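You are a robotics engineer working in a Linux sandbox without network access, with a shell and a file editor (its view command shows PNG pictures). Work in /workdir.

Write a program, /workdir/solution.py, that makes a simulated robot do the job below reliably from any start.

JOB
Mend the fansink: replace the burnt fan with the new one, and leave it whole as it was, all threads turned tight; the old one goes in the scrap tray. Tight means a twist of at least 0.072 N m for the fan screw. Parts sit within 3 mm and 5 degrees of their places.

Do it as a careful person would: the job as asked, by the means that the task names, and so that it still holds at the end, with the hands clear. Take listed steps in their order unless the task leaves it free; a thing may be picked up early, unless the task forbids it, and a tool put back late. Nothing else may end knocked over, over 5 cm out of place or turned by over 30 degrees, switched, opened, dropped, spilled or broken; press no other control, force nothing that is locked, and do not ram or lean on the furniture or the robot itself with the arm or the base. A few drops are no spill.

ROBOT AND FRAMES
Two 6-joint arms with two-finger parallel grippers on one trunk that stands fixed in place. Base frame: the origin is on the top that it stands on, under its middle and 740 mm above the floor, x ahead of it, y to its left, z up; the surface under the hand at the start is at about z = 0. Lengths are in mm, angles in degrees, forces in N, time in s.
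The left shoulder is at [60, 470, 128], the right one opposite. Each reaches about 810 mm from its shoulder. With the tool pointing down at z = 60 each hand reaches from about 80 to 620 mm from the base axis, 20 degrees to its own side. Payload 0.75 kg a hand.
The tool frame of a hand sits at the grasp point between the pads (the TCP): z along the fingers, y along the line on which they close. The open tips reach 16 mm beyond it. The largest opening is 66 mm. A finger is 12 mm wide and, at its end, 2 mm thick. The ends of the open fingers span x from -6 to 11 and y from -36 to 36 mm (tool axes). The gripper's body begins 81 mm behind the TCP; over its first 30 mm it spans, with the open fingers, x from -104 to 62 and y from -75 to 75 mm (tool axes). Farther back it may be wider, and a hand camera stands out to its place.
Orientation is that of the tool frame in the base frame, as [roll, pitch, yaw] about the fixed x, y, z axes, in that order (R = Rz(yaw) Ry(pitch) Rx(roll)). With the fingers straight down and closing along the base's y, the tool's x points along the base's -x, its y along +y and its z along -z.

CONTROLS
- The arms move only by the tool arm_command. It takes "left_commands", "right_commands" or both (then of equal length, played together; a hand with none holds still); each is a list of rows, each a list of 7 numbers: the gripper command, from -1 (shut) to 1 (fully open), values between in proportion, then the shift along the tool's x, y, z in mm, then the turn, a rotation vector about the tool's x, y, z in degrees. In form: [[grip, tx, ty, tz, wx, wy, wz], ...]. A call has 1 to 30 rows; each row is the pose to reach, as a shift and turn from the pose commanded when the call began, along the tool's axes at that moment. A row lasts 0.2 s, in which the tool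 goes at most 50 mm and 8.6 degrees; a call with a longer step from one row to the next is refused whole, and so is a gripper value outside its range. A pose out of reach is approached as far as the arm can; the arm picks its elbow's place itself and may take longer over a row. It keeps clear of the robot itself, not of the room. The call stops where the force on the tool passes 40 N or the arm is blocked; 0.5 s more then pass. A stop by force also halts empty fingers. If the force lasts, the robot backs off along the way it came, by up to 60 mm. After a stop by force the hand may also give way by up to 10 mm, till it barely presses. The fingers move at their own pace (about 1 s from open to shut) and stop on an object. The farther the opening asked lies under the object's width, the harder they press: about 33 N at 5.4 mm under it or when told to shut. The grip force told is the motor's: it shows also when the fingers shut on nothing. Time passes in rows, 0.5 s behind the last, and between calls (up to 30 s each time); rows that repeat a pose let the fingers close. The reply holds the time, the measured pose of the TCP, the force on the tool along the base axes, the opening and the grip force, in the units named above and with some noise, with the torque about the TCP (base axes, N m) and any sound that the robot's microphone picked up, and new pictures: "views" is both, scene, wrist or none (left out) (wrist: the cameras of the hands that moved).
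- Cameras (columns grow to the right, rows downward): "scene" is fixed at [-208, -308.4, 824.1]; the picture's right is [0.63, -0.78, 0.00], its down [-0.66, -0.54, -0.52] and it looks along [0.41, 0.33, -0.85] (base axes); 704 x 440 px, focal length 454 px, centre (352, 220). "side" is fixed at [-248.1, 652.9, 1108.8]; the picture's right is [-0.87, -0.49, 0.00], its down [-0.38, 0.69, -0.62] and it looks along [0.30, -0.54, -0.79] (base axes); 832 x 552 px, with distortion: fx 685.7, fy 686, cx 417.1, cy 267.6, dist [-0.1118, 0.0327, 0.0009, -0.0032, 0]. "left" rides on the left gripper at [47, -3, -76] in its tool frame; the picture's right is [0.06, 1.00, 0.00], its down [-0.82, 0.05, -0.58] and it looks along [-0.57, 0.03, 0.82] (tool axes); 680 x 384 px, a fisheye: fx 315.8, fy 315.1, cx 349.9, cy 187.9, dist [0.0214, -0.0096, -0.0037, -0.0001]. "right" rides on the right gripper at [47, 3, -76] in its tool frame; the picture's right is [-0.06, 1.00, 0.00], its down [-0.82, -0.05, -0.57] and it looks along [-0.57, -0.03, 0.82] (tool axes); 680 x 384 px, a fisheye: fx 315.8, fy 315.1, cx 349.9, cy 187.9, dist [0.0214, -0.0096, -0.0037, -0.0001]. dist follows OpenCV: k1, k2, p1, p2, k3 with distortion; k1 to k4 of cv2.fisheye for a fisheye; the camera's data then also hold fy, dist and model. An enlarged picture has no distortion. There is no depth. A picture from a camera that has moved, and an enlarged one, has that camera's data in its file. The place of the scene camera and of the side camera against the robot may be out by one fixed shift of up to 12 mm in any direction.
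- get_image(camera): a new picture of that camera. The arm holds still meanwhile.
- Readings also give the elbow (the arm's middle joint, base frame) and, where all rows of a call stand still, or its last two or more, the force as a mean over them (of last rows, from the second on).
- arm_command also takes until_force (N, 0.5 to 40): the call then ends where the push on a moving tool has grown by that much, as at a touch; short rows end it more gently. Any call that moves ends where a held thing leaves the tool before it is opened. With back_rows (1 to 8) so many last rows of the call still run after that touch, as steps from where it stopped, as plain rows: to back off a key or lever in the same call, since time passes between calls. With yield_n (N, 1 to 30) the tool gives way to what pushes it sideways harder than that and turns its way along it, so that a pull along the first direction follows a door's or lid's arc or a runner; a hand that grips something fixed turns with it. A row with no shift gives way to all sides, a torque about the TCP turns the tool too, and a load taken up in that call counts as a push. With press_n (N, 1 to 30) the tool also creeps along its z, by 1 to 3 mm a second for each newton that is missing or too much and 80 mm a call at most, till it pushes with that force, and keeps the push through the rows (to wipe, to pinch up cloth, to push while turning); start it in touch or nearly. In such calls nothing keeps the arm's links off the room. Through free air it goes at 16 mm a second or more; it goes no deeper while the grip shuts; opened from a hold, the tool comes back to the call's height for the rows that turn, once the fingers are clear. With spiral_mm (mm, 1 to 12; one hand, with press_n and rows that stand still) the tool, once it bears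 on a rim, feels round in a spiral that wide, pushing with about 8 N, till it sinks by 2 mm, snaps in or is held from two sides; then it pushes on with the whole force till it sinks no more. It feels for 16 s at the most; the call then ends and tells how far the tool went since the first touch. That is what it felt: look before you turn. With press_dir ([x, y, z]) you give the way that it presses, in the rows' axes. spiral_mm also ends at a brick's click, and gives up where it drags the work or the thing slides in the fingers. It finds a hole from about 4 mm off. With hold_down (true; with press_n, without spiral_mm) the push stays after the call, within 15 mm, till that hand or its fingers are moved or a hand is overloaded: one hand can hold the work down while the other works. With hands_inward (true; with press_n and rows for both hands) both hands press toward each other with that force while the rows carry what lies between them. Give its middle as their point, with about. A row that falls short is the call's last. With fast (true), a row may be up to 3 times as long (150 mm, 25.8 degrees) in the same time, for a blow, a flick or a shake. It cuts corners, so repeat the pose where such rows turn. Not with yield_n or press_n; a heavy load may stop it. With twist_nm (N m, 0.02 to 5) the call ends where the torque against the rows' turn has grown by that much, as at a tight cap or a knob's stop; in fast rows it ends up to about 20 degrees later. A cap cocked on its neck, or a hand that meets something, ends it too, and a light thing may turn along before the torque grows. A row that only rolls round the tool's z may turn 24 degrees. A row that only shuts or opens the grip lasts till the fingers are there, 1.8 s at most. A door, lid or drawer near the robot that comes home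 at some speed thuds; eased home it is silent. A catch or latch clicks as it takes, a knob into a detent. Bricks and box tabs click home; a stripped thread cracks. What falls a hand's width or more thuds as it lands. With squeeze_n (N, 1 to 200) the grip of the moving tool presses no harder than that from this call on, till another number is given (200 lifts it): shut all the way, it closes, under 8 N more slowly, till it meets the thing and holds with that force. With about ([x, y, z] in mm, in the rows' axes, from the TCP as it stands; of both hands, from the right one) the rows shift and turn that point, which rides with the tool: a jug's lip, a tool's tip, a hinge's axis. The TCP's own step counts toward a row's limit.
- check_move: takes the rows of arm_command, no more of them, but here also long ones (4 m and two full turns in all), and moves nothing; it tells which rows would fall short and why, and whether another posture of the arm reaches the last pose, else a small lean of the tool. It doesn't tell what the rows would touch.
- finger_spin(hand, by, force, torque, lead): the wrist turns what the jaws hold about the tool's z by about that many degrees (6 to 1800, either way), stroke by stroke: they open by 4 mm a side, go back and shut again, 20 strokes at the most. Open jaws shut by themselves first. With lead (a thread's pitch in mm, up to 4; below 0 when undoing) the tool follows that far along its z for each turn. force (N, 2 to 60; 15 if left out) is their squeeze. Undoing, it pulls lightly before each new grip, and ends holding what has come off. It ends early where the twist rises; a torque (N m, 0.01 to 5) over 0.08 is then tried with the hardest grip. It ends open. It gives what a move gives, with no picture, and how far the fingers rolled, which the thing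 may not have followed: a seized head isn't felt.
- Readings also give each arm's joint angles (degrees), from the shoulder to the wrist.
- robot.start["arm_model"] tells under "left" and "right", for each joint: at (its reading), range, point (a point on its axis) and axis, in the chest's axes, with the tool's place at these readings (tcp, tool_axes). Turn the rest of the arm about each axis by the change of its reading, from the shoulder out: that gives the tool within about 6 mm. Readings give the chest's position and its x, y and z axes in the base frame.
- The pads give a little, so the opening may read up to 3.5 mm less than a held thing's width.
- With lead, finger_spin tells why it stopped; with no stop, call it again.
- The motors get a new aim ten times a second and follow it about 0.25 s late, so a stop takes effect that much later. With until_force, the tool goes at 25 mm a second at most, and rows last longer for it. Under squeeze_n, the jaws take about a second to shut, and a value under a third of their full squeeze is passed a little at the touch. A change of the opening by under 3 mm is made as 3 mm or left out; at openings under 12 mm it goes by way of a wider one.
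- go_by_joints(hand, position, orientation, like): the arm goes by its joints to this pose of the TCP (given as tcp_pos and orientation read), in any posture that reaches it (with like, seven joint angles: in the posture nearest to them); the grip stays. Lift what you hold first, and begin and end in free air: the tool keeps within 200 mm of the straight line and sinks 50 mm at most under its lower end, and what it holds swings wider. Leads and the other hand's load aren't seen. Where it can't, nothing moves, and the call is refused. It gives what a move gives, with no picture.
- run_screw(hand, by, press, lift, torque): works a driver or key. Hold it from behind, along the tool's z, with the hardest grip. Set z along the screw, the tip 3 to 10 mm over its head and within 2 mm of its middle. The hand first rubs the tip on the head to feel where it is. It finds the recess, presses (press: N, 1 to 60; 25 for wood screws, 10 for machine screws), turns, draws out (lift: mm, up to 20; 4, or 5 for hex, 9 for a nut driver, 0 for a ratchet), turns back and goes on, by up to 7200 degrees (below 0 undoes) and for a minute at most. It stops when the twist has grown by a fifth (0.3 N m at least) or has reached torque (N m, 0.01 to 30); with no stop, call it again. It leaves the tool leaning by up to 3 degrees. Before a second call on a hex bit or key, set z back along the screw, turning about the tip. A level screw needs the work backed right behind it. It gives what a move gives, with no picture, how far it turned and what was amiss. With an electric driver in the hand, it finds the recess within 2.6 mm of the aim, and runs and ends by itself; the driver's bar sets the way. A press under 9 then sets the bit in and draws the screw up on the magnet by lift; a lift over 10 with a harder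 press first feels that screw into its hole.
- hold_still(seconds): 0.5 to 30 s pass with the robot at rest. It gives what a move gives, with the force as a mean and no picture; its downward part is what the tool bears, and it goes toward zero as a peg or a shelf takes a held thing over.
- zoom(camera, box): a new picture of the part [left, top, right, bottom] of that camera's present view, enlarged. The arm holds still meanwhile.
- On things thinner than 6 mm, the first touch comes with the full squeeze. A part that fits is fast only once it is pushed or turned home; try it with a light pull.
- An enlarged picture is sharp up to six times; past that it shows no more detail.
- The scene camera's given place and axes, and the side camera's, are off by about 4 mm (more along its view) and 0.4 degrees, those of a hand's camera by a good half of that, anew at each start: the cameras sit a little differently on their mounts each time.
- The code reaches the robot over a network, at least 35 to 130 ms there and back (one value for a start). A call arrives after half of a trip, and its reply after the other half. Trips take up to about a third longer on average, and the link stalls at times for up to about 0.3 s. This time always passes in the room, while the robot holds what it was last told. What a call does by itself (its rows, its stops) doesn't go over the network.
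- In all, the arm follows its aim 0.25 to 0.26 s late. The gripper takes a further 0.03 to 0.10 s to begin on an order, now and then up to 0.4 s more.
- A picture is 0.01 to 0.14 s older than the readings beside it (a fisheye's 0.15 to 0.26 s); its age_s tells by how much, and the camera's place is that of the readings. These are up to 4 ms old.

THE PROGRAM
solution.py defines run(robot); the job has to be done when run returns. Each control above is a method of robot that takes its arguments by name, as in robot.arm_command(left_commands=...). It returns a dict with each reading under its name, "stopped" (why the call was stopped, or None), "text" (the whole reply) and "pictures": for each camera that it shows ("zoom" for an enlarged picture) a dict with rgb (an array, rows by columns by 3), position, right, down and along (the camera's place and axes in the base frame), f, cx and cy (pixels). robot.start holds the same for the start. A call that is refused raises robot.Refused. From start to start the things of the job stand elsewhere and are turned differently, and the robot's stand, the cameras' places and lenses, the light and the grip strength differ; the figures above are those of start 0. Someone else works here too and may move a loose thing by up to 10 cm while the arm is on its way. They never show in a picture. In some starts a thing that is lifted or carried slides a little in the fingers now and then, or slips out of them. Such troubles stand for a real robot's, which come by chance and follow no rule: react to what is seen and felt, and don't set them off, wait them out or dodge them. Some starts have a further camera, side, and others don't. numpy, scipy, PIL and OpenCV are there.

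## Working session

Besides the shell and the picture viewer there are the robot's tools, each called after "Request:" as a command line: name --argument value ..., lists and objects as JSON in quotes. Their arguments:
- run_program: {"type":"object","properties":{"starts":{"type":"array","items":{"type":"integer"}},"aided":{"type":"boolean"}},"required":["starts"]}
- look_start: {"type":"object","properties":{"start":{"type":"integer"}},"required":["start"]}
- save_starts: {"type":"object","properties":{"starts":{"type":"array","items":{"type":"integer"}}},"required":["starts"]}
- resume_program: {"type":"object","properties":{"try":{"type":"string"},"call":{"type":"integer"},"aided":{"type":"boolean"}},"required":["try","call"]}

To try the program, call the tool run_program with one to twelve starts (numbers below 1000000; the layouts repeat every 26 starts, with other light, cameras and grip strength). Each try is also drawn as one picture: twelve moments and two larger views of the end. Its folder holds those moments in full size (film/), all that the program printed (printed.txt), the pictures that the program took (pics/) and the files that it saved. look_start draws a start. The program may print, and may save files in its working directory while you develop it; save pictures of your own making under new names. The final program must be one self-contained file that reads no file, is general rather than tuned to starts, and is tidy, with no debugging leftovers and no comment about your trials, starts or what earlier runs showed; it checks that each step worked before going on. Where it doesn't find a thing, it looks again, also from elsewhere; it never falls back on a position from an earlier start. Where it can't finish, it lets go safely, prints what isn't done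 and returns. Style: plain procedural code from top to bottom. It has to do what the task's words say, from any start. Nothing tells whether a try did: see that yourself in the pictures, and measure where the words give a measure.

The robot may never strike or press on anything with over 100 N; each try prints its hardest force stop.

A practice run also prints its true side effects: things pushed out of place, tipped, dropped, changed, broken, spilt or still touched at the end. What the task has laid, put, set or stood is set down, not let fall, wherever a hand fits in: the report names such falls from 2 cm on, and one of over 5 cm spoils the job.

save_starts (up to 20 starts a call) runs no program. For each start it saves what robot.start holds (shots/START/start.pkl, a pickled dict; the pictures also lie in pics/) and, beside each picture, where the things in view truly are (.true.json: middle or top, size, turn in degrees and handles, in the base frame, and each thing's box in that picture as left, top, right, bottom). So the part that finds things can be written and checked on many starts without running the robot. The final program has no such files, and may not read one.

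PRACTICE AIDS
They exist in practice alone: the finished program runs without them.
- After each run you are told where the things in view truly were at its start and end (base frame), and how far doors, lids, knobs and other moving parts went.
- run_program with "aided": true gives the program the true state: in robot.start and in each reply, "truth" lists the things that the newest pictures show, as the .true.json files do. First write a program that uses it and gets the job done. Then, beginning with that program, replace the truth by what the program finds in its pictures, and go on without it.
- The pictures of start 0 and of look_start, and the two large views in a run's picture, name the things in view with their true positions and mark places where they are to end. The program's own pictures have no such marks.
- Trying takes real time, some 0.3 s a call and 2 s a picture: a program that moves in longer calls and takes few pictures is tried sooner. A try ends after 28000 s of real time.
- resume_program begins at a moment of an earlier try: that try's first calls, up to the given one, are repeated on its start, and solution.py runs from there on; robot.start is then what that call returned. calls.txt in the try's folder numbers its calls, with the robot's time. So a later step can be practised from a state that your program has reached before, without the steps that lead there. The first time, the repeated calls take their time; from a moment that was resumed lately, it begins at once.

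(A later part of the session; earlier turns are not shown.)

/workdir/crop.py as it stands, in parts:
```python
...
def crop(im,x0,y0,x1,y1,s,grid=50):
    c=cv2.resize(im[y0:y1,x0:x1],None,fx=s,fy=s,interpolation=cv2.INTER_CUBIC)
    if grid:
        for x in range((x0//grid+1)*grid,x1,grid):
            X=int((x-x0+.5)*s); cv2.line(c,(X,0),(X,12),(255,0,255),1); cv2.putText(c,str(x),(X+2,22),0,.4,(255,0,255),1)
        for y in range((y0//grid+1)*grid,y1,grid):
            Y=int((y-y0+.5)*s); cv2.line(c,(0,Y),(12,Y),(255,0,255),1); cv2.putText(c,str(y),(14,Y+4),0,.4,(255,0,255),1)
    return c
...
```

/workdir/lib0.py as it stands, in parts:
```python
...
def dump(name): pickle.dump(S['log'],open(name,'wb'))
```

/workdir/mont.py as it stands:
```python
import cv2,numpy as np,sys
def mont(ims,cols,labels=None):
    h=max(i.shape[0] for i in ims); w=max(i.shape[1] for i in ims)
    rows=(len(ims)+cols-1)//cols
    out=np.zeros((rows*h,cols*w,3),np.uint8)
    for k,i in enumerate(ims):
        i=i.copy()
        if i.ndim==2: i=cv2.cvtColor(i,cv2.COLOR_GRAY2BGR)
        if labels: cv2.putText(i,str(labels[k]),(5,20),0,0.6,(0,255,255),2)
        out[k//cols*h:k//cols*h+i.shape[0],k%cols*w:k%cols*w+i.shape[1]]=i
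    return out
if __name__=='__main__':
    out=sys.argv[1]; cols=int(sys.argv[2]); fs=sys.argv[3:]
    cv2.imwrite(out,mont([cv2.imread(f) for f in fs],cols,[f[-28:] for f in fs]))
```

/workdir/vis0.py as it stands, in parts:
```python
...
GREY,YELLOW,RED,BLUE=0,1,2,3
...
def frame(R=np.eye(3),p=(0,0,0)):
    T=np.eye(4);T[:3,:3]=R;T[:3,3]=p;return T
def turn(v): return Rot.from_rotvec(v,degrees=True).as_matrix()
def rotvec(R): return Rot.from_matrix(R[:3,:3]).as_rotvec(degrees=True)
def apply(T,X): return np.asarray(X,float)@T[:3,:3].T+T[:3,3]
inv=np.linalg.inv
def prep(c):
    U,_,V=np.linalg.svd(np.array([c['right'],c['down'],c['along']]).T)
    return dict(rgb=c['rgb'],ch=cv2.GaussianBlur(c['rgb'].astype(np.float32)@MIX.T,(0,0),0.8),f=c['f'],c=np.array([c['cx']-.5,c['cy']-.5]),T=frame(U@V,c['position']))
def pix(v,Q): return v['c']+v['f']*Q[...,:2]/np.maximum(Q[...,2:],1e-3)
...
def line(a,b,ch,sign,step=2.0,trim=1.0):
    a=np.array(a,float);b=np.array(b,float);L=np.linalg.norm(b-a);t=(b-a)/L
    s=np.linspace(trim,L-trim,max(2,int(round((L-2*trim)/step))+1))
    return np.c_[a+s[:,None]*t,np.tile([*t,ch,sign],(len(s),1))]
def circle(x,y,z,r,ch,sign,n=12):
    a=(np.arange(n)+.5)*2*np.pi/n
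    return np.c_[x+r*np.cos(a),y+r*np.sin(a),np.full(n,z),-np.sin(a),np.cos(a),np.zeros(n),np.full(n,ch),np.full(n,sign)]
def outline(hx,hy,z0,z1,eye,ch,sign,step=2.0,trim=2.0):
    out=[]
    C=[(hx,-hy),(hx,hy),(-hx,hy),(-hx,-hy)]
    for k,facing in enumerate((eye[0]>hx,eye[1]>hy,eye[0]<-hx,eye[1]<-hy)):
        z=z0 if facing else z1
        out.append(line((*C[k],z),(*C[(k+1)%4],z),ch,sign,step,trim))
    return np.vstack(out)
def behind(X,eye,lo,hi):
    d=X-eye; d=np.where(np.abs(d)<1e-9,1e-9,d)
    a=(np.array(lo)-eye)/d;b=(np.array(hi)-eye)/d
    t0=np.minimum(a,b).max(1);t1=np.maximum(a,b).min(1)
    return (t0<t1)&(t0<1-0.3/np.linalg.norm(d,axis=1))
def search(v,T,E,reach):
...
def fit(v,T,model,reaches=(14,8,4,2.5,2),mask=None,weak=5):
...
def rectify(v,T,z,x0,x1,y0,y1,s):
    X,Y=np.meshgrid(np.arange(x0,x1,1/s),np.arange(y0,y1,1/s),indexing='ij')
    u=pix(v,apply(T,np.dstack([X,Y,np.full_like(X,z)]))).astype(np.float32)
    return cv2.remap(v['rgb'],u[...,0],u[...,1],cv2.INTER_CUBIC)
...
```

Request:
run_program --starts '[8]' --aided true

```text
start 8: the program ran to its end; ended at 102 s after 89 calls; force stops 0; side effects: none; picture: runs/007_start8/film.png
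truly, at the start (base frame, mm): server heat sink middle [110.0, 0.0, 39.0], turned -90.0 degrees; new fan middle [91.0, -159.0, 13.0], turned -95.0 degrees; finger guard middle [110.0, 0.0, 66.0], turned -90.0 degrees; fan screw middle [134.0, -25.0, 54.0], turned -90.0 degrees; burnt fan middle [110.0, 0.0, 51.0], turned -90.0 degrees; scrap tray top [48.0, 204.0, 4.0], turned -112.0 degrees; cold plate leaflet middle [342.0, -212.0, 133.0], turned 91.0 degrees; fansink leaflet middle [347.0, 253.0, 133.0], turned -75.0 degrees; copper base plate middle [580.0, -160.0, 9.0], turned 90.0 degrees; manifold block middle [580.0, -305.0, 8.0], turned 90.0 degrees; scrap tray middle [48.0, 204.0, 18.0], turned -112.0 degrees; short cross screwdriver middle [-10.0, -233.0, 69.0], turned -90.0 degrees; hex driver middle [602.0, 340.0, 69.0], turned 90.0 degrees; fibre gasket middle [685.0, -160.0, 18.0], turned 90.0 degrees; hose fitting middle [615.0, 176.0, 23.0], turned 90.0 degrees; hose fitting middle [615.0, 224.0, 23.0], turned 90.0 degrees
truly, at the end (base frame, mm): server heat sink middle [110.0, 0.0, 39.0], turned -90.0 degrees; new fan middle [91.0, -159.0, 13.0], turned -95.0 degrees; finger guard middle [110.0, 0.0, 66.0], turned -90.0 degrees; fan screw middle [86.0, 24.0, 54.0], turned -90.0 degrees; fan screw middle [134.0, -25.0, 54.0], turned -90.0 degrees; burnt fan middle [110.0, 0.0, 51.0], turned -90.0 degrees; scrap tray top [48.0, 204.0, 4.0], turned -112.0 degrees; scrap tray middle [48.0, 204.0, 18.0], turned -112.0 degrees; short cross screwdriver middle [-10.0, -233.0, 69.0], turned -90.0 degrees; cold plate leaflet middle [341.0, -212.0, 133.0], turned 91.0 degrees; fansink leaflet middle [347.0, 253.0, 133.0], turned -75.0 degrees
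-0.2, 180.0] F [1.3, 18.0, 1.3] T [-0.24, 0.1, -0.04] w 66.0 0.0 q [84.2, 25.9, 0.0, 76.9, 0.1, 78.2, 84.1]
[0, -10, 0] right t 51.9 [107.8, -7.8, 106.0] [-179.1, -0.2, 180.0] F [1.1, 17.2, 0.6] T [-0.3, 0.12, -0.02] w 66.0 0.0 q [84.0, 24.1, 0.0, 79.8, 0.1, 77.1, 84.0]
[0, 10, 0] right t 53.3 [108.7, 0.0, 113.3] [180.0, -0.1, 180.0] F [-1.9, -14.8, -2.5] T [0.32, 0.06, -0.01] w 66.0 0.0 q [84.0, 24.6, 0.0, 77.5, 0.1, 77.9, 84.0]
[0, 0, 12] right t 54.7 [108.6, -0.3, 121.4] [-179.5, -0.1, -180.0] F [-1.8, -10.6, -3.8] T [0.36, 0.03, -0.01] w 66.0 0.1 q [84.0, 24.6, 0.0, 76.0, 0.1, 79.9, 84.0]
[0, 0, -12] right t 56.1 [109.1, 1.7, 115.7] [179.7, 0.0, -180.0] F [0.4, 3.7, 4.5] T [-0.3, 0.1, 0.01] w 66.0 0.1 q [84.0, 24.6, 0.0, 77.0, 0.1, 78.1, 84.0]
[0, 0, -8] right t 57.5 [108.9, 1.7, 110.3] [179.4, 0.0, -180.0] F [1.0, 2.6, 5.2] T [-0.29, 0.1, 0.01] w 66.0 0.0 q [84.0, 24.7, 0.0, 78.0, 0.1, 76.7, 84.0]
[0, 0, 8] right t 58.9 [108.6, -1.4, 110.8] [-179.7, -0.1, 180.0] F [-1.7, -10.5, -3.5] T [0.32, -0.01, -0.04] w 66.0 0.0 q [84.0, 24.7, 0.0, 77.9, 0.1, 77.8, 84.0]
 right t 68.9 [-9.7, -186.6, 175.2] [179.3, 0.0, 179.7] F [-2.2, 10.3, 2.5] T [0.24, 0.19, -0.04] w 66.0 0.0 q [103.9, -12.1, 0.0, 113.4, -0.1, 78.0, 104.2]
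 right t 71.7 [-7.7, -182.5, 169.7] [179.6, -0.5, 108.5] F [0.2, -0.8, 2.6] T [-0.24, -0.18, 0.05] w 66.0 0.2 q [103.5, -11.2, 0.0, 113.6, -0.3, 77.0, 175.0]
1 right t 77.4 [100.8, -262.4, 82.8] [179.6, 0.0, 180.0] F [0.0, 0.2, 4.6] T [-0.28, 0.15, -0.08] w 66.0 0.1 q [78.8, -20.8, 0.0, 140.2, 0.1, 60.3, 78.6]
0.3 right t 79.2 [100.8, -262.3, 82.1] [179.5, 0.0, 180.0] F [-0.5, 2.1, 4.2] T [-0.31, 0.09, -0.04] w 43.0 0.0 q [78.7, -20.8, 0.0, 140.3, 0.1, 60.0, 78.6]
-0.3 right t 81.0 [100.7, -262.5, 81.8] [179.6, 0.0, 180.0] F [-0.1, 2.9, 2.9] T [-0.27, 0.1, -0.01] w 23.0 0.0 q [78.7, -20.8, 0.0, 140.4, 0.1, 60.0, 78.6]
-1 right t 82.8 [100.7, -262.8, 81.6] [179.6, 0.0, 180.0] F [1.1, 2.6, 2.9] T [-0.25, 0.06, -0.01] w 0.0 17.4 q [78.7, -20.8, 0.0, 140.5, 0.1, 60.0, 78.6]
180 left t 87.8 [111.4, -4.9, 121.0] [-179.2, 0.1, -179.7] F [0.2, -1.0, 4.0] T [0.33, -0.06, -0.05] w 66.0 0.1 q [83.8, 24.8, 0.0, 75.7, 0.0, 78.7, 84.1]
90 left t 91.4 [107.9, -1.1, 113.4] [-180.0, -0.1, 89.9] F [0.2, 2.0, 1.6] T [-0.23, -0.13, -0.01] w 66.0 0.0 q [84.2, 24.9, 0.0, 77.0, 0.0, 78.2, -5.9]
0 left t 95.0 [108.0, 0.6, 110.5] [-179.6, 0.0, 0.0] F [0.3, -1.9, 0.0] T [-0.12, 0.12, 0.07] w 66.0 0.0 q [84.2, 24.9, 0.0, 77.6, -0.1, 77.9, -95.8]
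wall 274.3593773841858
```

```bash
cd /workdir; grep wall runs/007_start8/printed.txt; cat > t2.py <<'E'
import pickle,cv2,mont
L=pickle.load(open('runs/007_start8/e2.pkl','rb'))
ks=[k for k,l in enumerate(L) if l['tag']!='hys']
print([(k,l['tag']) for k,l in enumerate(L)], L[2]['pic']['f'],L[2]['pic']['cy'])
cv2.imwrite('w/m1.png',mont.mont([cv2.resize(L[k]['pic']['rgb'][...,::-1],(340,340),interpolation=cv2.INTER_AREA) for k in ks],6,ks))
E
python3 t2.py
```

```text
wall 10.932732105255127
wall 16.436133861541748
wall 101.0812246799469
wall 274.3593773841858
[(0, 'survey'), (1, 'survey'), (2, 'yaw'), (3, 'yaw'), (4, 'yaw'), (5, 'yaw'), (6, 'yaw'), (7, 'yaw'), (8, 'yaw'), (9, 'yaw'), (10, 'tilt'), (11, 'tilt'), (12, 'tilt'), (13, 'hys'), (14, 'hys'), (15, 'hys'), (16, 'hys'), (17, 'hys'), (18, 'hys'), (19, 'hys'), (20, 'hys'), (21, 'hys'), (22, 'hys'), (23, 'hys'), (24, 'hys'), (25, 'hys'), (26, 'fan'), (27, 'fan'), (28, 'fan'), (29, 'stand'), (30, 'stand'), (31, 'finger'), (32, 'finger'), (33, 'finger'), (34, 'finger'), (35, 'yaw'), (36, 'yaw'), (37, 'yaw'), (38, 'tray')] 461.3 507.9
```

View /workdir/w/m1.png

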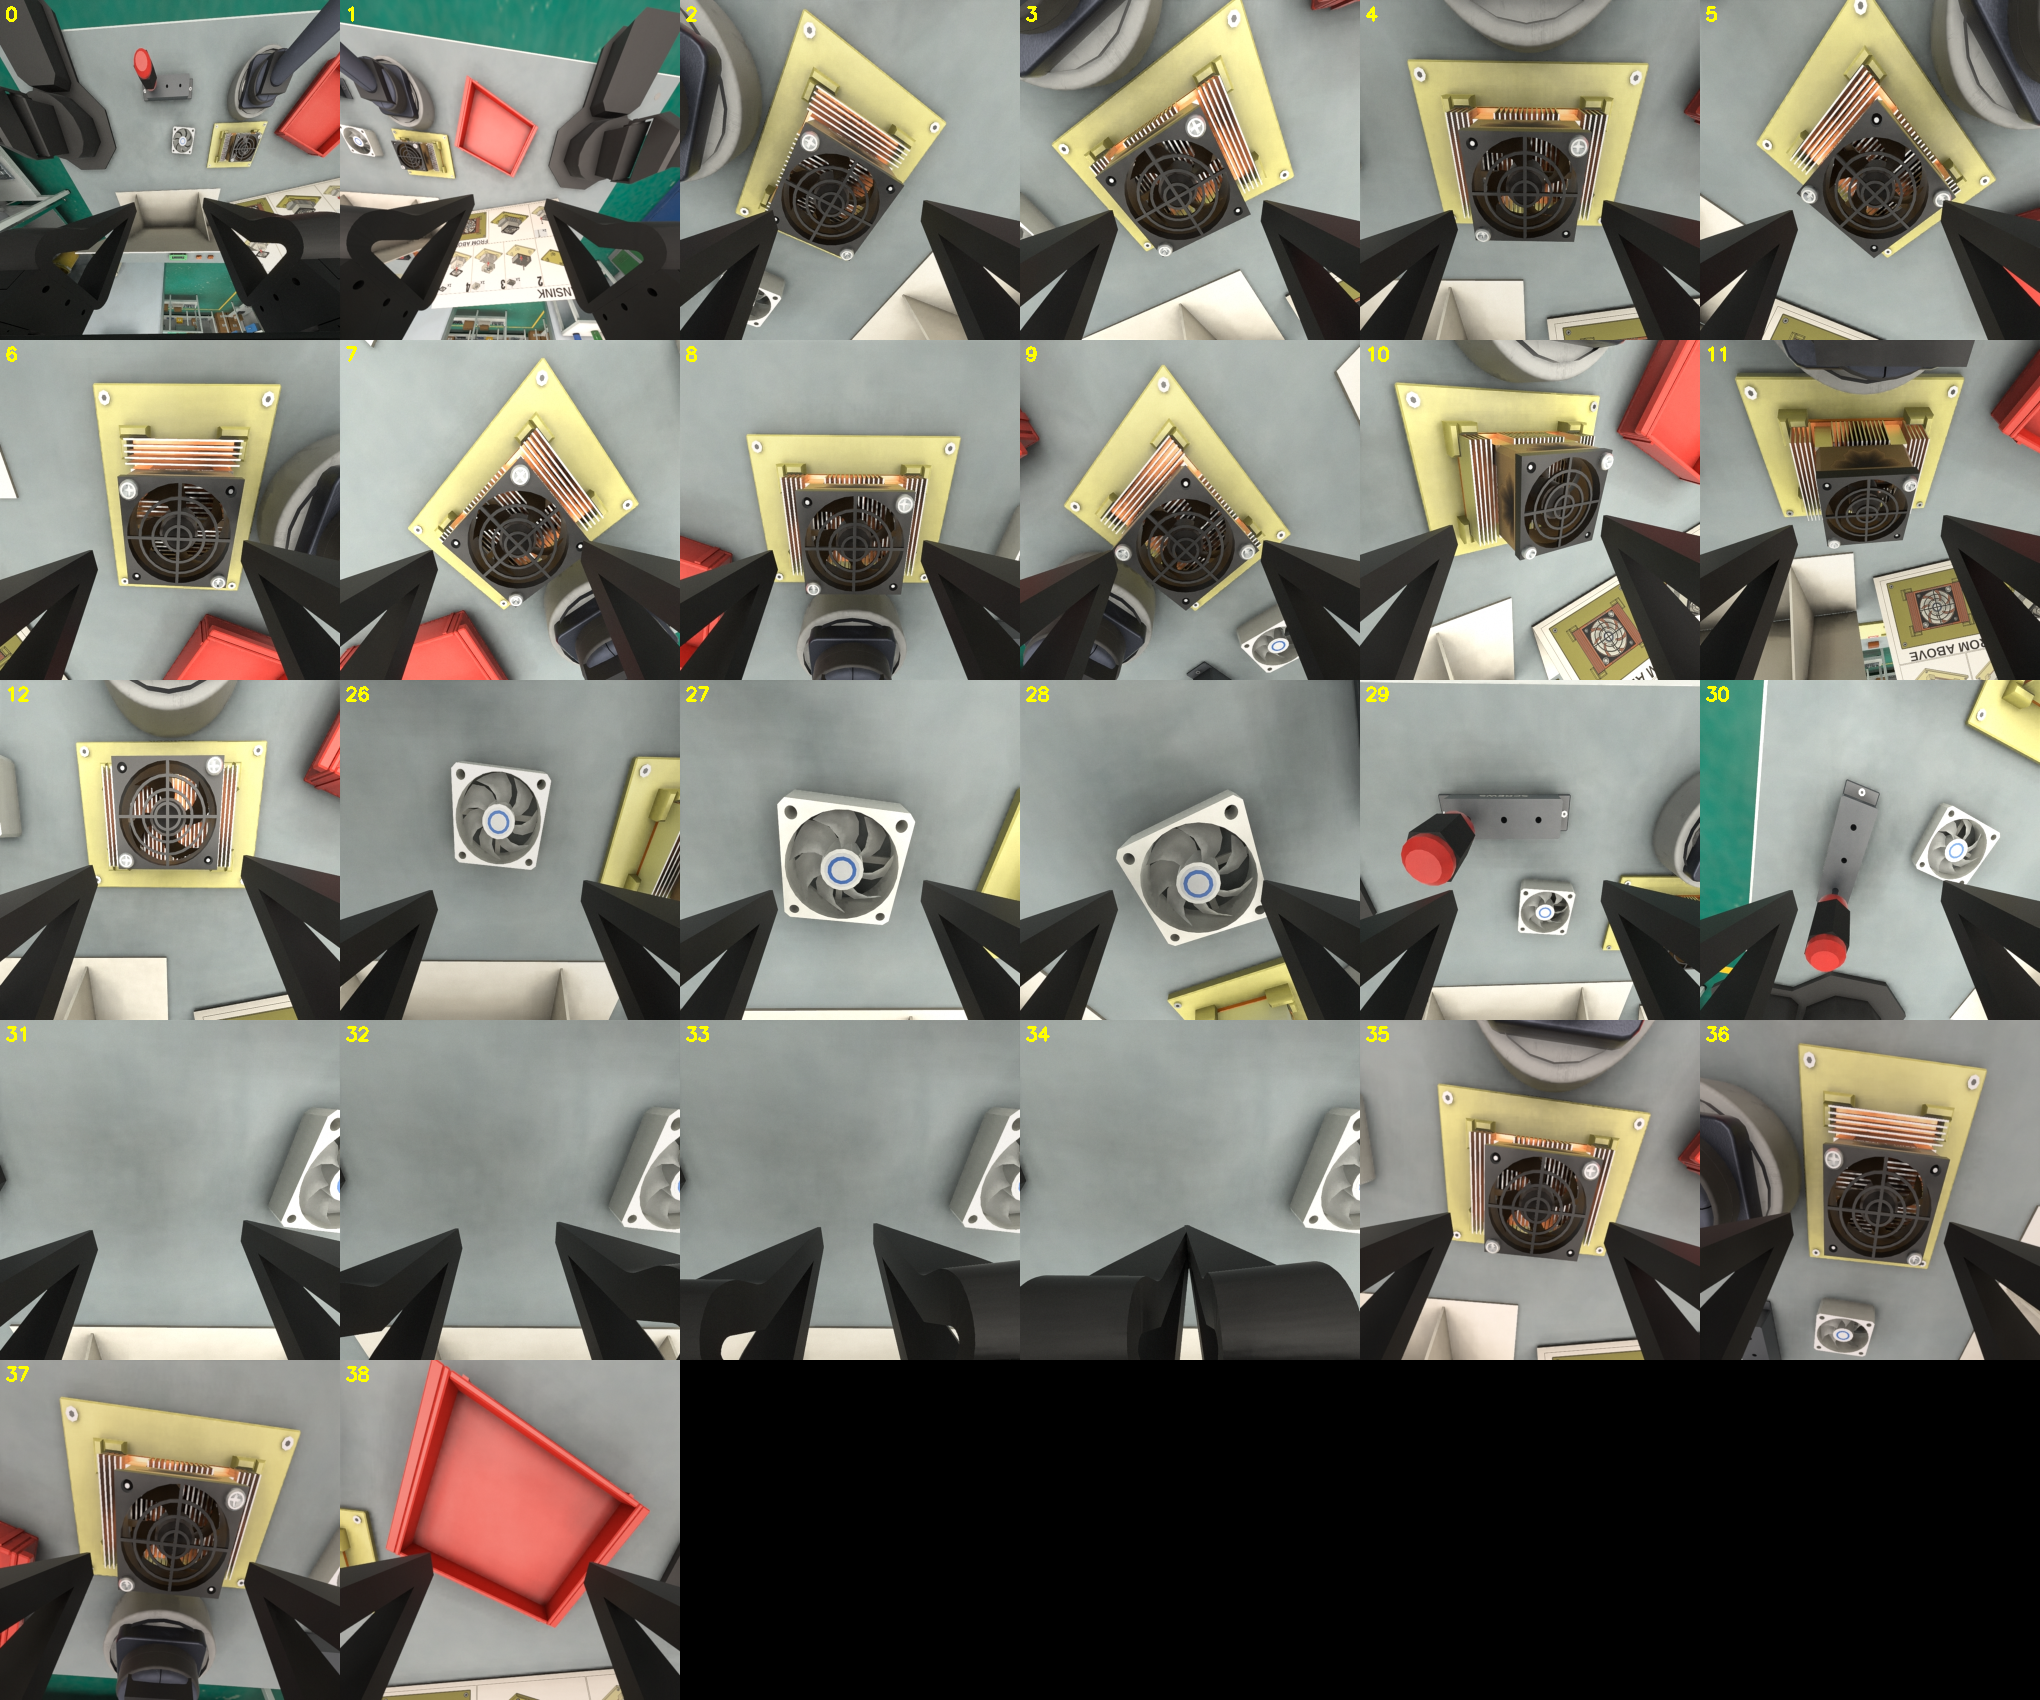

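```bash
cd /workdir; cat >> vis0.py <<'E'
def sweep(v,C,E,z,centre,span,yaws,cell=1.0,blur=1.5,keep=3,soft=3.0):
    """Planar search: C camera pose in the search frame; returns candidate poses of the model."""
    size=int(np.ceil(np.abs(E[:,:2]).max()*1.42/cell))+2;n=int(span/cell)+size
    a=np.arange(-n,n+1)*cell
    X,Y=np.meshgrid(centre[0]+a,centre[1]+a,indexing='ij')
    Q=apply(inv(C),np.dstack([X,Y,np.full_like(X,z)]));u=pix(v,Q).astype(np.float32)
    H,W=v['rgb'].shape[:2]
    ok=(Q[...,2]>5)&(u[...,0]>0)&(u[...,0]<W-1)&(u[...,1]>0)&(u[...,1]<H-1)
    flat=cv2.GaussianBlur(cv2.remap(v['ch'],u[...,0],u[...,1],cv2.INTER_LINEAR,borderMode=cv2.BORDER_REPLICATE),(0,0),blur/cell)
    F={}
    for c in np.unique(E[:,6]).astype(int):
        g=np.dstack(np.gradient(flat[...,c],cell))*ok[...,None]
        F[c]=(g/(np.linalg.norm(g,axis=2,keepdims=True)+soft)).astype(np.float32)
    S=[]
    for yaw in yaws:
        R=turn([0,0,yaw]);P=np.round((E[:,:3]@R.T)[:,:2]/cell).astype(int)+size
        N=(np.cross([0,0,1],E[:,3:6])@R.T)[:,:2]*E[:,7:8]
        s=0
        for c in F:
            K=np.zeros((2*size+1,2*size+1,2),np.float32);m=E[:,6]==c
            np.add.at(K,(P[m,0],P[m,1]),N[m])
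            s=s+cv2.matchTemplate(F[c],K,cv2.TM_CCORR)
        S.append(s/len(E))
    S=np.array(S);out=[]
    for _ in range(keep):
        k,i,j=np.unravel_index(S.argmax(),S.shape)
        out.append((float(S[k,i,j]),frame(turn([0,0,yaws[k]]),[centre[0]+a[i+size],centre[1]+a[j+size],0])))
        r=int(8/cell);S[max(0,k-2):k+3,max(0,i-r):i+r+1,max(0,j-r):j+r+1]=-1
    return out
E
cat > t3.py <<'E'
from vis0 import *
import pickle,time
np.set_printoptions(precision=2,suppress=True,linewidth=160)
L=pickle.load(open('runs/007_start8/e2.pkl','rb'))
out={}
E0=outline(55.8,72.1,0,0,(0,0,99),YELLOW,1)
for k,l in enumerate(L):
    if l['tag'] not in('yaw','tilt','hys','survey'): continue
    v=prep(l['pic']);t=time.time()
    best=None
    for s,M in sweep(v,v['T'],E0,4,(110,0),60,np.arange(-15,16,3)):
        T,i=fit(v,inv(v['T'])@M,jig,(20,14,8,4,2.5,2))
        if best is None or i['n']>best[1]['n']: best=T,i,s
    T,i,s=best;C=frame(p=[110,0,0])@inv(T);out[k]=T
    print(k,l['tag'],'%.2f %.2f %.2f'%(s,i['share'],i['rms']),C[:3,3]-v['T'][:3,3],rotvec(C@inv(v['T'])),'%.2f'%(time.time()-t))
pickle.dump(out,open('w/T0.pkl','wb'))
import mont
ims=[]
for k in (4,6,12,10):
    v=prep(L[k]['pic']);ims.append(rectify(v,out[k],38,-50,50,-55,55,8)[...,::-1].copy())
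    for x in range(-45,46,5): cv2.line(ims[-1],((x+55)*8,0),((x+55)*8,15),(0,0,255),1);cv2.line(ims[-1],(0,(x+50)*8),(15,(x+50)*8),(0,0,255),1)
cv2.imwrite('w/c.png',mont.mont(ims,2))
E
python3 t3.py
```

```text
0 survey 0.54 0.95 0.28 [ 13.74  -0.38 -10.18] [ 0.21 -2.71  1.55] 0.21
1 survey 0.67 0.94 0.27 [ 2.12  9.75 -6.78] [-1.9   1.71  1.74] 0.17
2 yaw 0.47 0.89 0.21 [-2.68  3.53 -2.89] [-0.64 -2.87  3.99] 0.19
3 yaw 0.56 0.90 0.17 [-3.56  3.5  -3.94] [-1.09 -3.26  3.92] 0.18
4 yaw 0.52 0.76 0.20 [-2.75  3.02 -3.77] [-1.28 -3.26  3.92] 0.17
5 yaw 0.56 0.91 0.20 [-0.17 -1.92 -3.2 ] [-0.12 -3.25  3.84] 0.17
6 yaw 0.57 0.87 0.21 [ 0.5   0.33 -1.48] [-0.47 -3.58  3.89] 0.18
7 yaw 0.56 0.91 0.20 [1.23 1.14 0.77] [ 0.06 -3.47  3.83] 0.17
8 yaw 0.51 0.74 0.24 [-0.37  7.24  2.07] [-0.99 -3.58  3.86] 0.16
9 yaw 0.56 0.88 0.20 [-2.31  7.18  0.54] [-0.8  -3.53  3.84] 0.15
10 tilt 0.48 0.77 0.19 [-6.04 -5.97 -7.53] [ 0.35 -5.    4.55] 0.12
11 tilt 0.61 0.74 0.25 [-5.17  0.13 -1.47] [-0.1  -2.92  4.36] 0.13
12 tilt 0.45 0.83 0.42 [-3.25  1.98 -5.91] [-0.91 -3.17  3.6 ] 0.12
13 hys 0.50 0.76 0.21 [-2.75  2.84 -3.96] [-1.27 -3.26  3.95] 0.12
14 hys 0.53 0.75 0.16 [-2.67 -0.69 -3.64] [-0.29 -3.28  3.91] 0.14
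15 hys 0.49 0.73 0.19 [-2.72  2.01 -3.86] [-1.07 -3.25  3.95] 0.16
16 hys 0.46 0.76 0.23 [-2.79  2.31 -3.83] [-1.09 -3.23  3.95] 0.14
17 hys 0.47 0.75 0.20 [-2.96  2.76 -4.13] [-1.28 -3.27  3.95] 0.13
18 hys 0.56 0.86 0.23 [-2.88  2.78 -4.13] [-1.22 -3.33  3.83] 0.16
19 hys 0.48 0.76 0.22 [-3.02  2.52 -4.02] [-1.22 -3.26  3.94] 0.18
20 hys 0.52 0.76 0.19 [-2.67 -2.25 -3.69] [ 0.13 -3.24  3.97] 0.17
21 hys 0.30 0.78 0.21 [-2.77  3.2  -3.8 ] [-1.3  -3.29  3.92] 0.17
22 hys 0.57 0.81 0.22 [-2.53  2.1  -3.72] [-1.   -3.27  3.83] 0.17
23 hys 0.55 0.80 0.23 [-2.84  3.12 -3.84] [-1.28 -3.31  3.9 ] 0.17
24 hys 0.53 0.78 0.20 [-2.7   2.22 -3.47] [-1.1  -3.3   3.95] 0.17
25 hys 0.52 0.74 0.18 [-3.03  3.31 -3.9 ] [-1.36 -3.31  3.94] 0.17
35 yaw 0.63 0.79 0.28 [ 4.77 -2.44  3.41] [0.42 2.08 2.53] 0.17
36 yaw 0.78 0.92 0.23 [ 0.03 -0.71  0.66] [-0.41  1.98  2.6 ] 0.17
37 yaw 0.60 0.76 0.20 [-2.93  2.05  0.59] [0.05 1.64 2.66] 0.17
```

View /workdir/w/c.png

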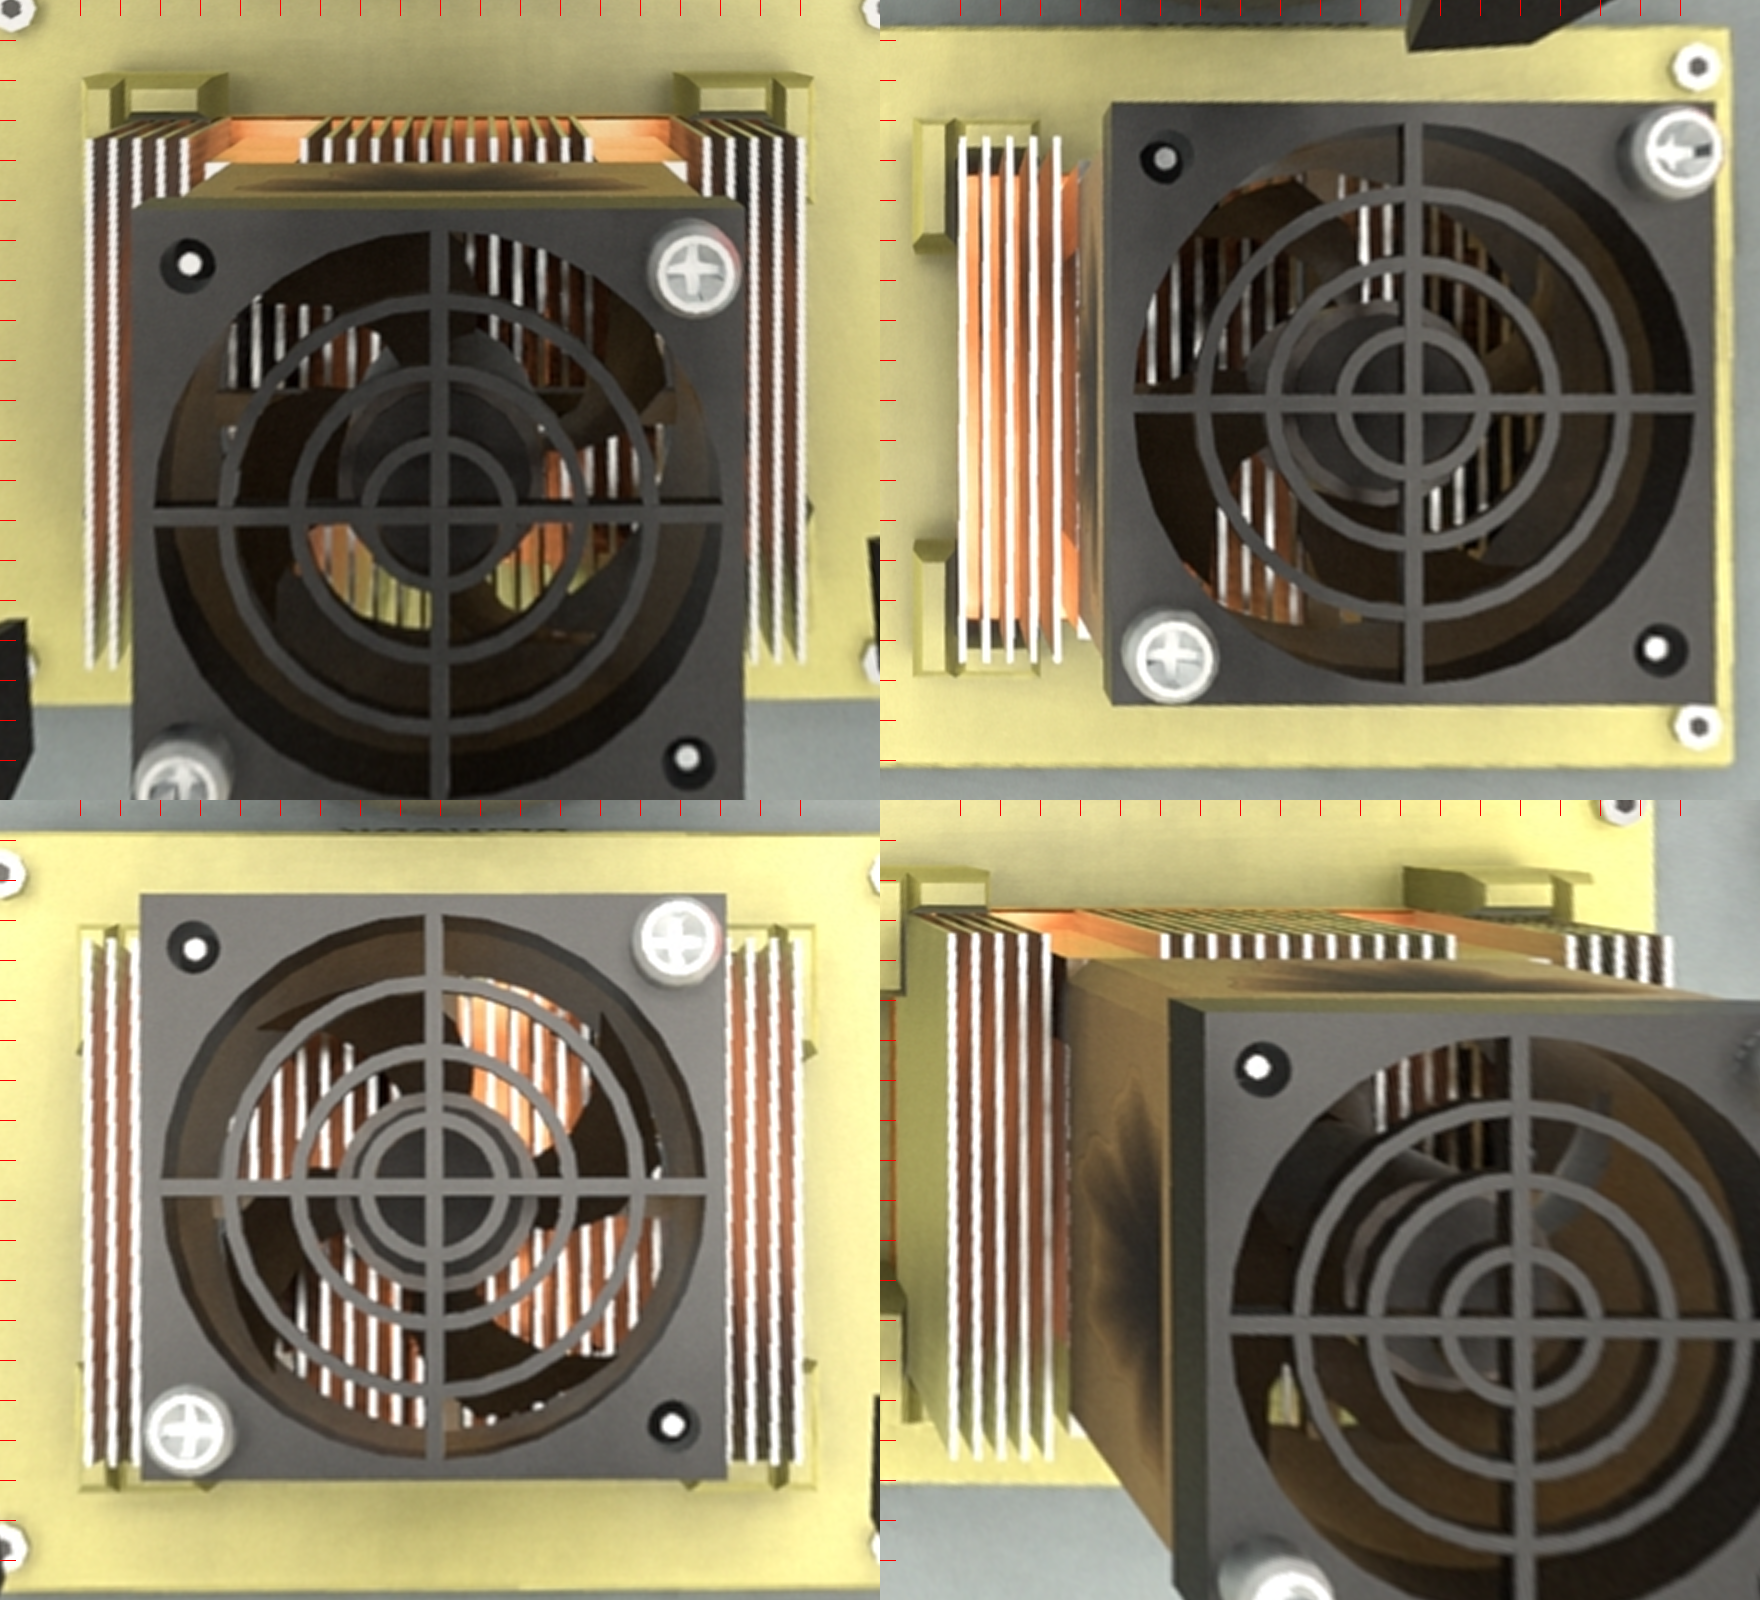

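```bash
cd /workdir; cat > ba1.py <<'E'
from vis0 import *
import pickle
from scipy.optimize import least_squares
np.set_printoptions(precision=2,suppress=True,linewidth=160)
L=pickle.load(open('runs/007_start8/e2.pkl','rb'));T0=pickle.load(open('w/T0.pkl','rb'))
ks=[2,3,4,5,6,7,8,9,10,11,12,35,36,37]
V={k:prep(L[k]['pic']) for k in T0}
g=dict(hx=55.8,hy=72.1,pz=7.0,p0=0.,bx=49.4,by=65.7,bz=9.1,hr=1.5,br=3.3,fy=44.5,fp=2.97,fw=.55,fz=38.,gh=30.,bore=27.9,r1=7.,r2=14.,r3=21.,rw=.7,sw=.9,hs=24.5,hole=2.65,rz=70.,ox=0.,oy=0.,gx=0.,gy=0.,gyaw=0.,oyaw=0.,f=1.)
fixed=['p0']
def model(eye,g,vis=None):
    E=[outline(g['hx'],g['hy'],g['p0'],g['pz'],eye,YELLOW,1,3,trim=2)] if 0 else []
    C=[(1,-1),(1,1),(-1,1),(-1,-1)]
    def ln(a,b,ch,s,n):
        a=np.array(a,float);b=np.array(b,float);t=(b-a)/np.linalg.norm(b-a)
        return np.c_[a+np.linspace(.04,.96,n)[:,None]*(b-a),np.tile([*t,ch,s],(n,1))]
    for k,facing in enumerate((eye[0]>56,eye[1]>72,eye[0]<-56,eye[1]<-72)):
        z=g['p0'] if facing else g['pz'];a=C[k];b=C[(k+1)%4]
        E.append(ln((a[0]*g['hx'],a[1]*g['hy'],z),(b[0]*g['hx'],b[1]*g['hy'],z),YELLOW,1,40))
    for sx,sy in C: E+=[circle(sx*g['bx'],sy*g['by'],g['bz'],g['hr'],GREY,-1,8),circle(sx*g['bx'],sy*g['by'],g['bz'],g['br'],YELLOW,-1,10)]
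    A=np.vstack(E);E=[]
    for s in(-1,1):
        for j in range(3):
            y=s*(g['fy']-j*g['fp'])
            E+=[ln((-33,y-g['fw'],g['fz']),(33,y-g['fw'],g['fz']),BLUE*0,1,12),ln((33,y+g['fw'],g['fz']),(-33,y+g['fw'],g['fz']),0,1,12)]
    B=np.vstack(E);E=[]
    for k,facing in enumerate((eye[0]>30,eye[1]>30,eye[0]<-30,eye[1]<-30)):
        a=C[k];b=C[(k+1)%4];h=g['gh']
        E.append(ln((a[0]*h,a[1]*h,70),(b[0]*h,b[1]*h,70),GREY,0 if facing else -1,20))
    E.append(circle(0,0,70,g['bore'],GREY,-1,40))
    for r,n in(('r1',12),('r2',20),('r3',28)): E+=[circle(0,0,g['rz'],g[r]-g['rw'],GREY,-1,n),circle(0,0,g['rz'],g[r]+g['rw'],GREY,1,n)]
    for s in(-1,1): E.append(circle(s*g['hs'],s*g['hs'],70,g['hole'],GREY,-1,12))
    D=np.vstack(E)
    for M,T in((B,frame(turn([0,0,g['oyaw']]),[g['ox'],g['oy'],0])),(D,frame(turn([0,0,g['gyaw']]),[g['gx'],g['gy'],0]))): M[:,:3]=apply(T,M[:,:3])
    E=np.vstack([A,B,D]);grp=np.r_[np.zeros(len(A)),np.ones(len(B)),2*np.ones(len(D))]
    if vis is None:
        vis=~(behind(E[:,:3],eye,(-39,-51,0),(39,51,22))|behind(E[:,:3],eye,(-34,-46,0),(34,46,37.5))|behind(E[:,:3],eye,(-31,-31,0),(31,31,69.9)))
    return E[vis],vis,grp[vis]
T=dict(T0)
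for k in T0:
    T[k],i=fit(V[k],T0[k],lambda e:(lambda m:m[0][m[2]!=1])(model(e,g)),(8,6,4,2.5,2))
names=[n for n in g if n not in fixed]
for rnd,reach in enumerate((3,2.5,2,2)):
    obs={}
    for k in ks:
        eye=inv(T[k])[:3,3];E,vis,grp=model(eye,g);U,n,gg,ins=search(V[k],T[k],E,reach);obs[k]=eye,vis,U,n,gg>6,grp
    def res(x):
        G=dict(g,**dict(zip(names,x)));r=[]
        for j,k in enumerate(ks):
            d=x[len(names)+6*j:][:6];eye,vis,U,n,ok,grp=obs[k]
            E=model(eye,G,vis)[0];v=dict(V[k],f=V[k]['f']*G['f'])
            r.append((((U-pix(v,apply(T[k]@frame(turn(d[3:]),d[:3]),E[:,:3])))*n).sum(1))[ok])
        return np.concatenate(r)
    s=least_squares(res,np.r_[[g[n] for n in names],np.zeros(6*len(ks))],loss='cauchy',f_scale=.3,max_nfev=6)
    g.update(zip(names,s.x))
    for j,k in enumerate(ks):
        d=s.x[len(names)+6*j:][:6];T[k]=T[k]@frame(turn(d[3:]),d[:3])
    print(np.median(np.abs(s.fun)),{n:round(float(x),3 if n=='f' else 2) for n,x in g.items()})
for k in T0:
    v=dict(V[k],f=V[k]['f']*g['f'])
    T[k],i=fit(v,T[k],lambda e:model(e,g)[0],(2.5,2,2));C=frame(p=[110,0,0])@inv(T[k])
    print(k,'%.2f %.2f'%(i['share'],i['rms']),C[:3,3]-v['T'][:3,3],rotvec(C@inv(v['T'])))
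pickle.dump((T,g),open('w/T1.pkl','wb'))
E
time python3 ba1.py
```

```text
0.2017965511007523 {'hx': 56.0, 'hy': 72.21, 'pz': 7.06, 'p0': 0.0, 'bx': 49.36, 'by': 65.56, 'bz': 9.14, 'hr': 1.44, 'br': 3.35, 'fy': 44.6, 'fp': 2.97, 'fw': 0.55, 'fz': 38.0, 'gh': 30.06, 'bore': 27.86, 'r1': 6.8, 'r2': 13.9, 'r3': 20.7, 'rw': 0.93, 'sw': 0.9, 'hs': 24.54, 'hole': 2.65, 'rz': 69.78, 'ox': -0.0, 'oy': -0.01, 'gx': -0.01, 'gy': -0.0, 'gyaw': -0.0, 'oyaw': 0.01, 'f': 0.998}
0.1770032280002013 {'hx': 56.08, 'hy': 72.24, 'pz': 7.07, 'p0': 0.0, 'bx': 49.32, 'by': 65.47, 'bz': 9.19, 'hr': 1.38, 'br': 3.38, 'fy': 44.63, 'fp': 2.97, 'fw': 0.55, 'fz': 37.98, 'gh': 30.07, 'bore': 27.89, 'r1': 7.07, 'r2': 14.07, 'r3': 21.08, 'rw': 0.64, 'sw': 0.9, 'hs': 24.55, 'hole': 2.65, 'rz': 69.91, 'ox': -0.0, 'oy': -0.01, 'gx': -0.01, 'gy': -0.0, 'gyaw': -0.0, 'oyaw': 0.01, 'f': 0.997}
0.1596930389307523 {'hx': 56.2, 'hy': 72.3, 'pz': 7.08, 'p0': 0.0, 'bx': 49.32, 'by': 65.45, 'bz': 9.32, 'hr': 1.32, 'br': 3.42, 'fy': 44.68, 'fp': 2.98, 'fw': 0.55, 'fz': 37.95, 'gh': 30.1, 'bore': 27.91, 'r1': 6.82, 'r2': 13.86, 'r3': 20.77, 'rw': 0.95, 'sw': 0.9, 'hs': 24.57, 'hole': 2.66, 'rz': 69.82, 'ox': -0.0, 'oy': -0.01, 'gx': -0.02, 'gy': 0.01, 'gyaw': 0.0, 'oyaw': 0.01, 'f': 0.996}
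0.14779622643793544 {'hx': 56.21, 'hy': 72.31, 'pz': 7.04, 'p0': 0.0, 'bx': 49.29, 'by': 65.41, 'bz': 9.43, 'hr': 1.3, 'br': 3.42, 'fy': 44.68, 'fp': 2.98, 'fw': 0.55, 'fz': 37.93, 'gh': 30.09, 'bore': 27.91, 'r1': 7.11, 'r2': 14.12, 'r3': 21.09, 'rw': 0.62, 'sw': 0.9, 'hs': 24.57, 'hole': 2.65, 'rz': 69.88, 'ox': -0.0, 'oy': -0.0, 'gx': -0.02, 'gy': 0.0, 'gyaw': 0.0, 'oyaw': 0.01, 'f': 0.996}
0 0.74 0.45 [11.43 11.48 -0.09] [-1.76 -3.03  1.5 ]
1 0.72 0.47 [2.64 0.56 6.12] [-0.03  1.82  1.91]
2 0.83 0.30 [-4.29  2.69 -2.34] [-0.44 -3.33  3.98]
3 0.87 0.28 [-3.82  1.6  -3.36] [-0.57 -3.33  3.87]
4 0.77 0.28 [-3.09  0.36 -3.64] [-0.54 -3.37  3.88]
5 0.84 0.31 [-0.72 -0.27 -2.68] [-0.57 -3.38  3.9 ]
6 0.85 0.27 [ 0.96  0.81 -0.52] [-0.53 -3.44  3.89]
7 0.85 0.29 [1.37 3.12 1.44] [-0.47 -3.44  3.8 ]
8 0.82 0.32 [0.39 5.1  2.11] [-0.41 -3.4   3.86]
9 0.86 0.34 [-1.53  5.69  1.1 ] [-0.4  -3.33  3.87]
10 0.85 0.37 [-4.54 -2.16 -4.32] [-0.89 -4.36  4.57]
11 0.92 0.36 [-2.27 -1.95 -0.99] [ 0.44 -2.59  4.47]
12 0.84 0.26 [-3.71  0.45 -5.37] [-0.54 -3.35  3.5 ]
13 0.76 0.27 [-3.    0.31 -3.76] [-0.56 -3.34  3.91]
14 0.73 0.26 [-3.03  0.36 -3.69] [-0.59 -3.35  3.93]
15 0.74 0.28 [-3.06  0.22 -3.76] [-0.56 -3.34  3.92]
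16 0.76 0.29 [-3.01  0.31 -3.69] [-0.52 -3.28  3.93]
17 0.75 0.27 [-3.21  0.11 -3.95] [-0.53 -3.34  3.92]
18 0.82 0.33 [-3.12  0.41 -3.78] [-0.56 -3.4   3.79]
19 0.78 0.30 [-3.31  0.22 -3.85] [-0.56 -3.34  3.91]
20 0.78 0.28 [-3.08  0.12 -3.62] [-0.55 -3.32  4.  ]
21 0.79 0.27 [-3.08  0.45 -3.67] [-0.55 -3.38  3.89]
22 0.84 0.32 [-2.96  0.35 -3.62] [-0.53 -3.39  3.8 ]
23 0.80 0.29 [-3.1   0.42 -3.65] [-0.54 -3.39  3.86]
24 0.77 0.28 [-3.07  0.22 -3.38] [-0.54 -3.4   3.92]
25 0.77 0.28 [-3.24  0.41 -3.74] [-0.55 -3.37  3.89]
35 0.82 0.31 [ 3.99 -0.1   3.58] [-0.2   1.88  2.55]
36 0.85 0.27 [-1.04 -1.21  1.6 ] [-0.35  1.68  2.58]
37 0.77 0.26 [-2.33  4.09  0.5 ] [-0.51  1.81  2.61]
real	0m24.147s
user	0m25.340s
sys	0m0.460s
```

```bash
cd /workdir; cat > t4.py <<'E'
from vis0 import *
import pickle,crop,mont
from scipy.optimize import least_squares
np.set_printoptions(precision=3,suppress=True,linewidth=160)
L=pickle.load(open('runs/007_start8/e2.pkl','rb'));T,g=pickle.load(open('w/T1.pkl','rb'))
def tool(l):
    h=l['cam'];return frame(Rot.from_euler('xyz',l['state'][h+'_orientation'],degrees=True).as_matrix(),l['state'][h+'_tcp_pos'])
for h,ks in(('right',range(2,10)),('left',(35,36,37))):
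    Ms=[inv(tool(L[k]))@prep(L[k]['pic'])['T'] for k in T if L[k]['cam']==h]
    M=frame(Rot.from_matrix([m[:3,:3] for m in Ms]).mean().as_matrix(),np.mean([m[:3,3] for m in Ms],0));print(h,M,Rot.from_matrix(M[:3,:3]).as_euler('xyz',degrees=True))
    def res(x):
        r=[]
        for k in ks:
            W=prep(L[k]['pic'])['T']@inv(M);C=frame(p=[110,0,0])@inv(T[k])
            P=frame(turn(x[3:6])@W[:3,:3],W[:3,3]+x[:3])@frame(turn(x[8:11])@M[:3,:3],M[:3,3]+[x[6],x[7],0])
            r+=[*(P[:3,3]-C[:3,3]),*(2*rotvec(P@inv(C)))]
        return np.r_[r,x[10]*.5]
    s=least_squares(res,np.zeros(11));print(s.x,np.abs(s.fun).max(),s.fun.std())
ims=[np.clip(255*(crop.crop(L[k]['pic']['rgb'][...,::-1].copy(),0,370,680,680,1.4)/255.)**.5,0,255).astype(np.uint8) for k in(31,32,33,34)]
cv2.imwrite('w/c.png',mont.mont(ims,2))
E
python3 t4.py
```

```text
right [[ -0.059  -0.817  -0.574  47.307]
 [  0.998  -0.048  -0.034   3.308]
 [  0.     -0.575   0.818 -76.849]
 [  0.      0.      0.      1.   ]] [-35.106  -0.002  93.395]
[ 3.259  2.161 -0.634 -0.48  -3.376  3.865  1.588  0.937  0.065  0.036 -0.015] 0.29000513883332246 0.09105728855599529
left [[  0.061  -0.817  -0.574  47.034]
 [  0.998   0.05    0.035  -2.876]
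 [ -0.     -0.575   0.818 -75.683]
 [  0.      0.      0.      1.   ]] [-35.085   0.008  86.507]
[-1.543  1.434  1.986 -0.374  1.857  2.579 -2.998 -0.071 -0.164  0.028 -0.003] 0.1803026076899812 0.07315134606540315
```

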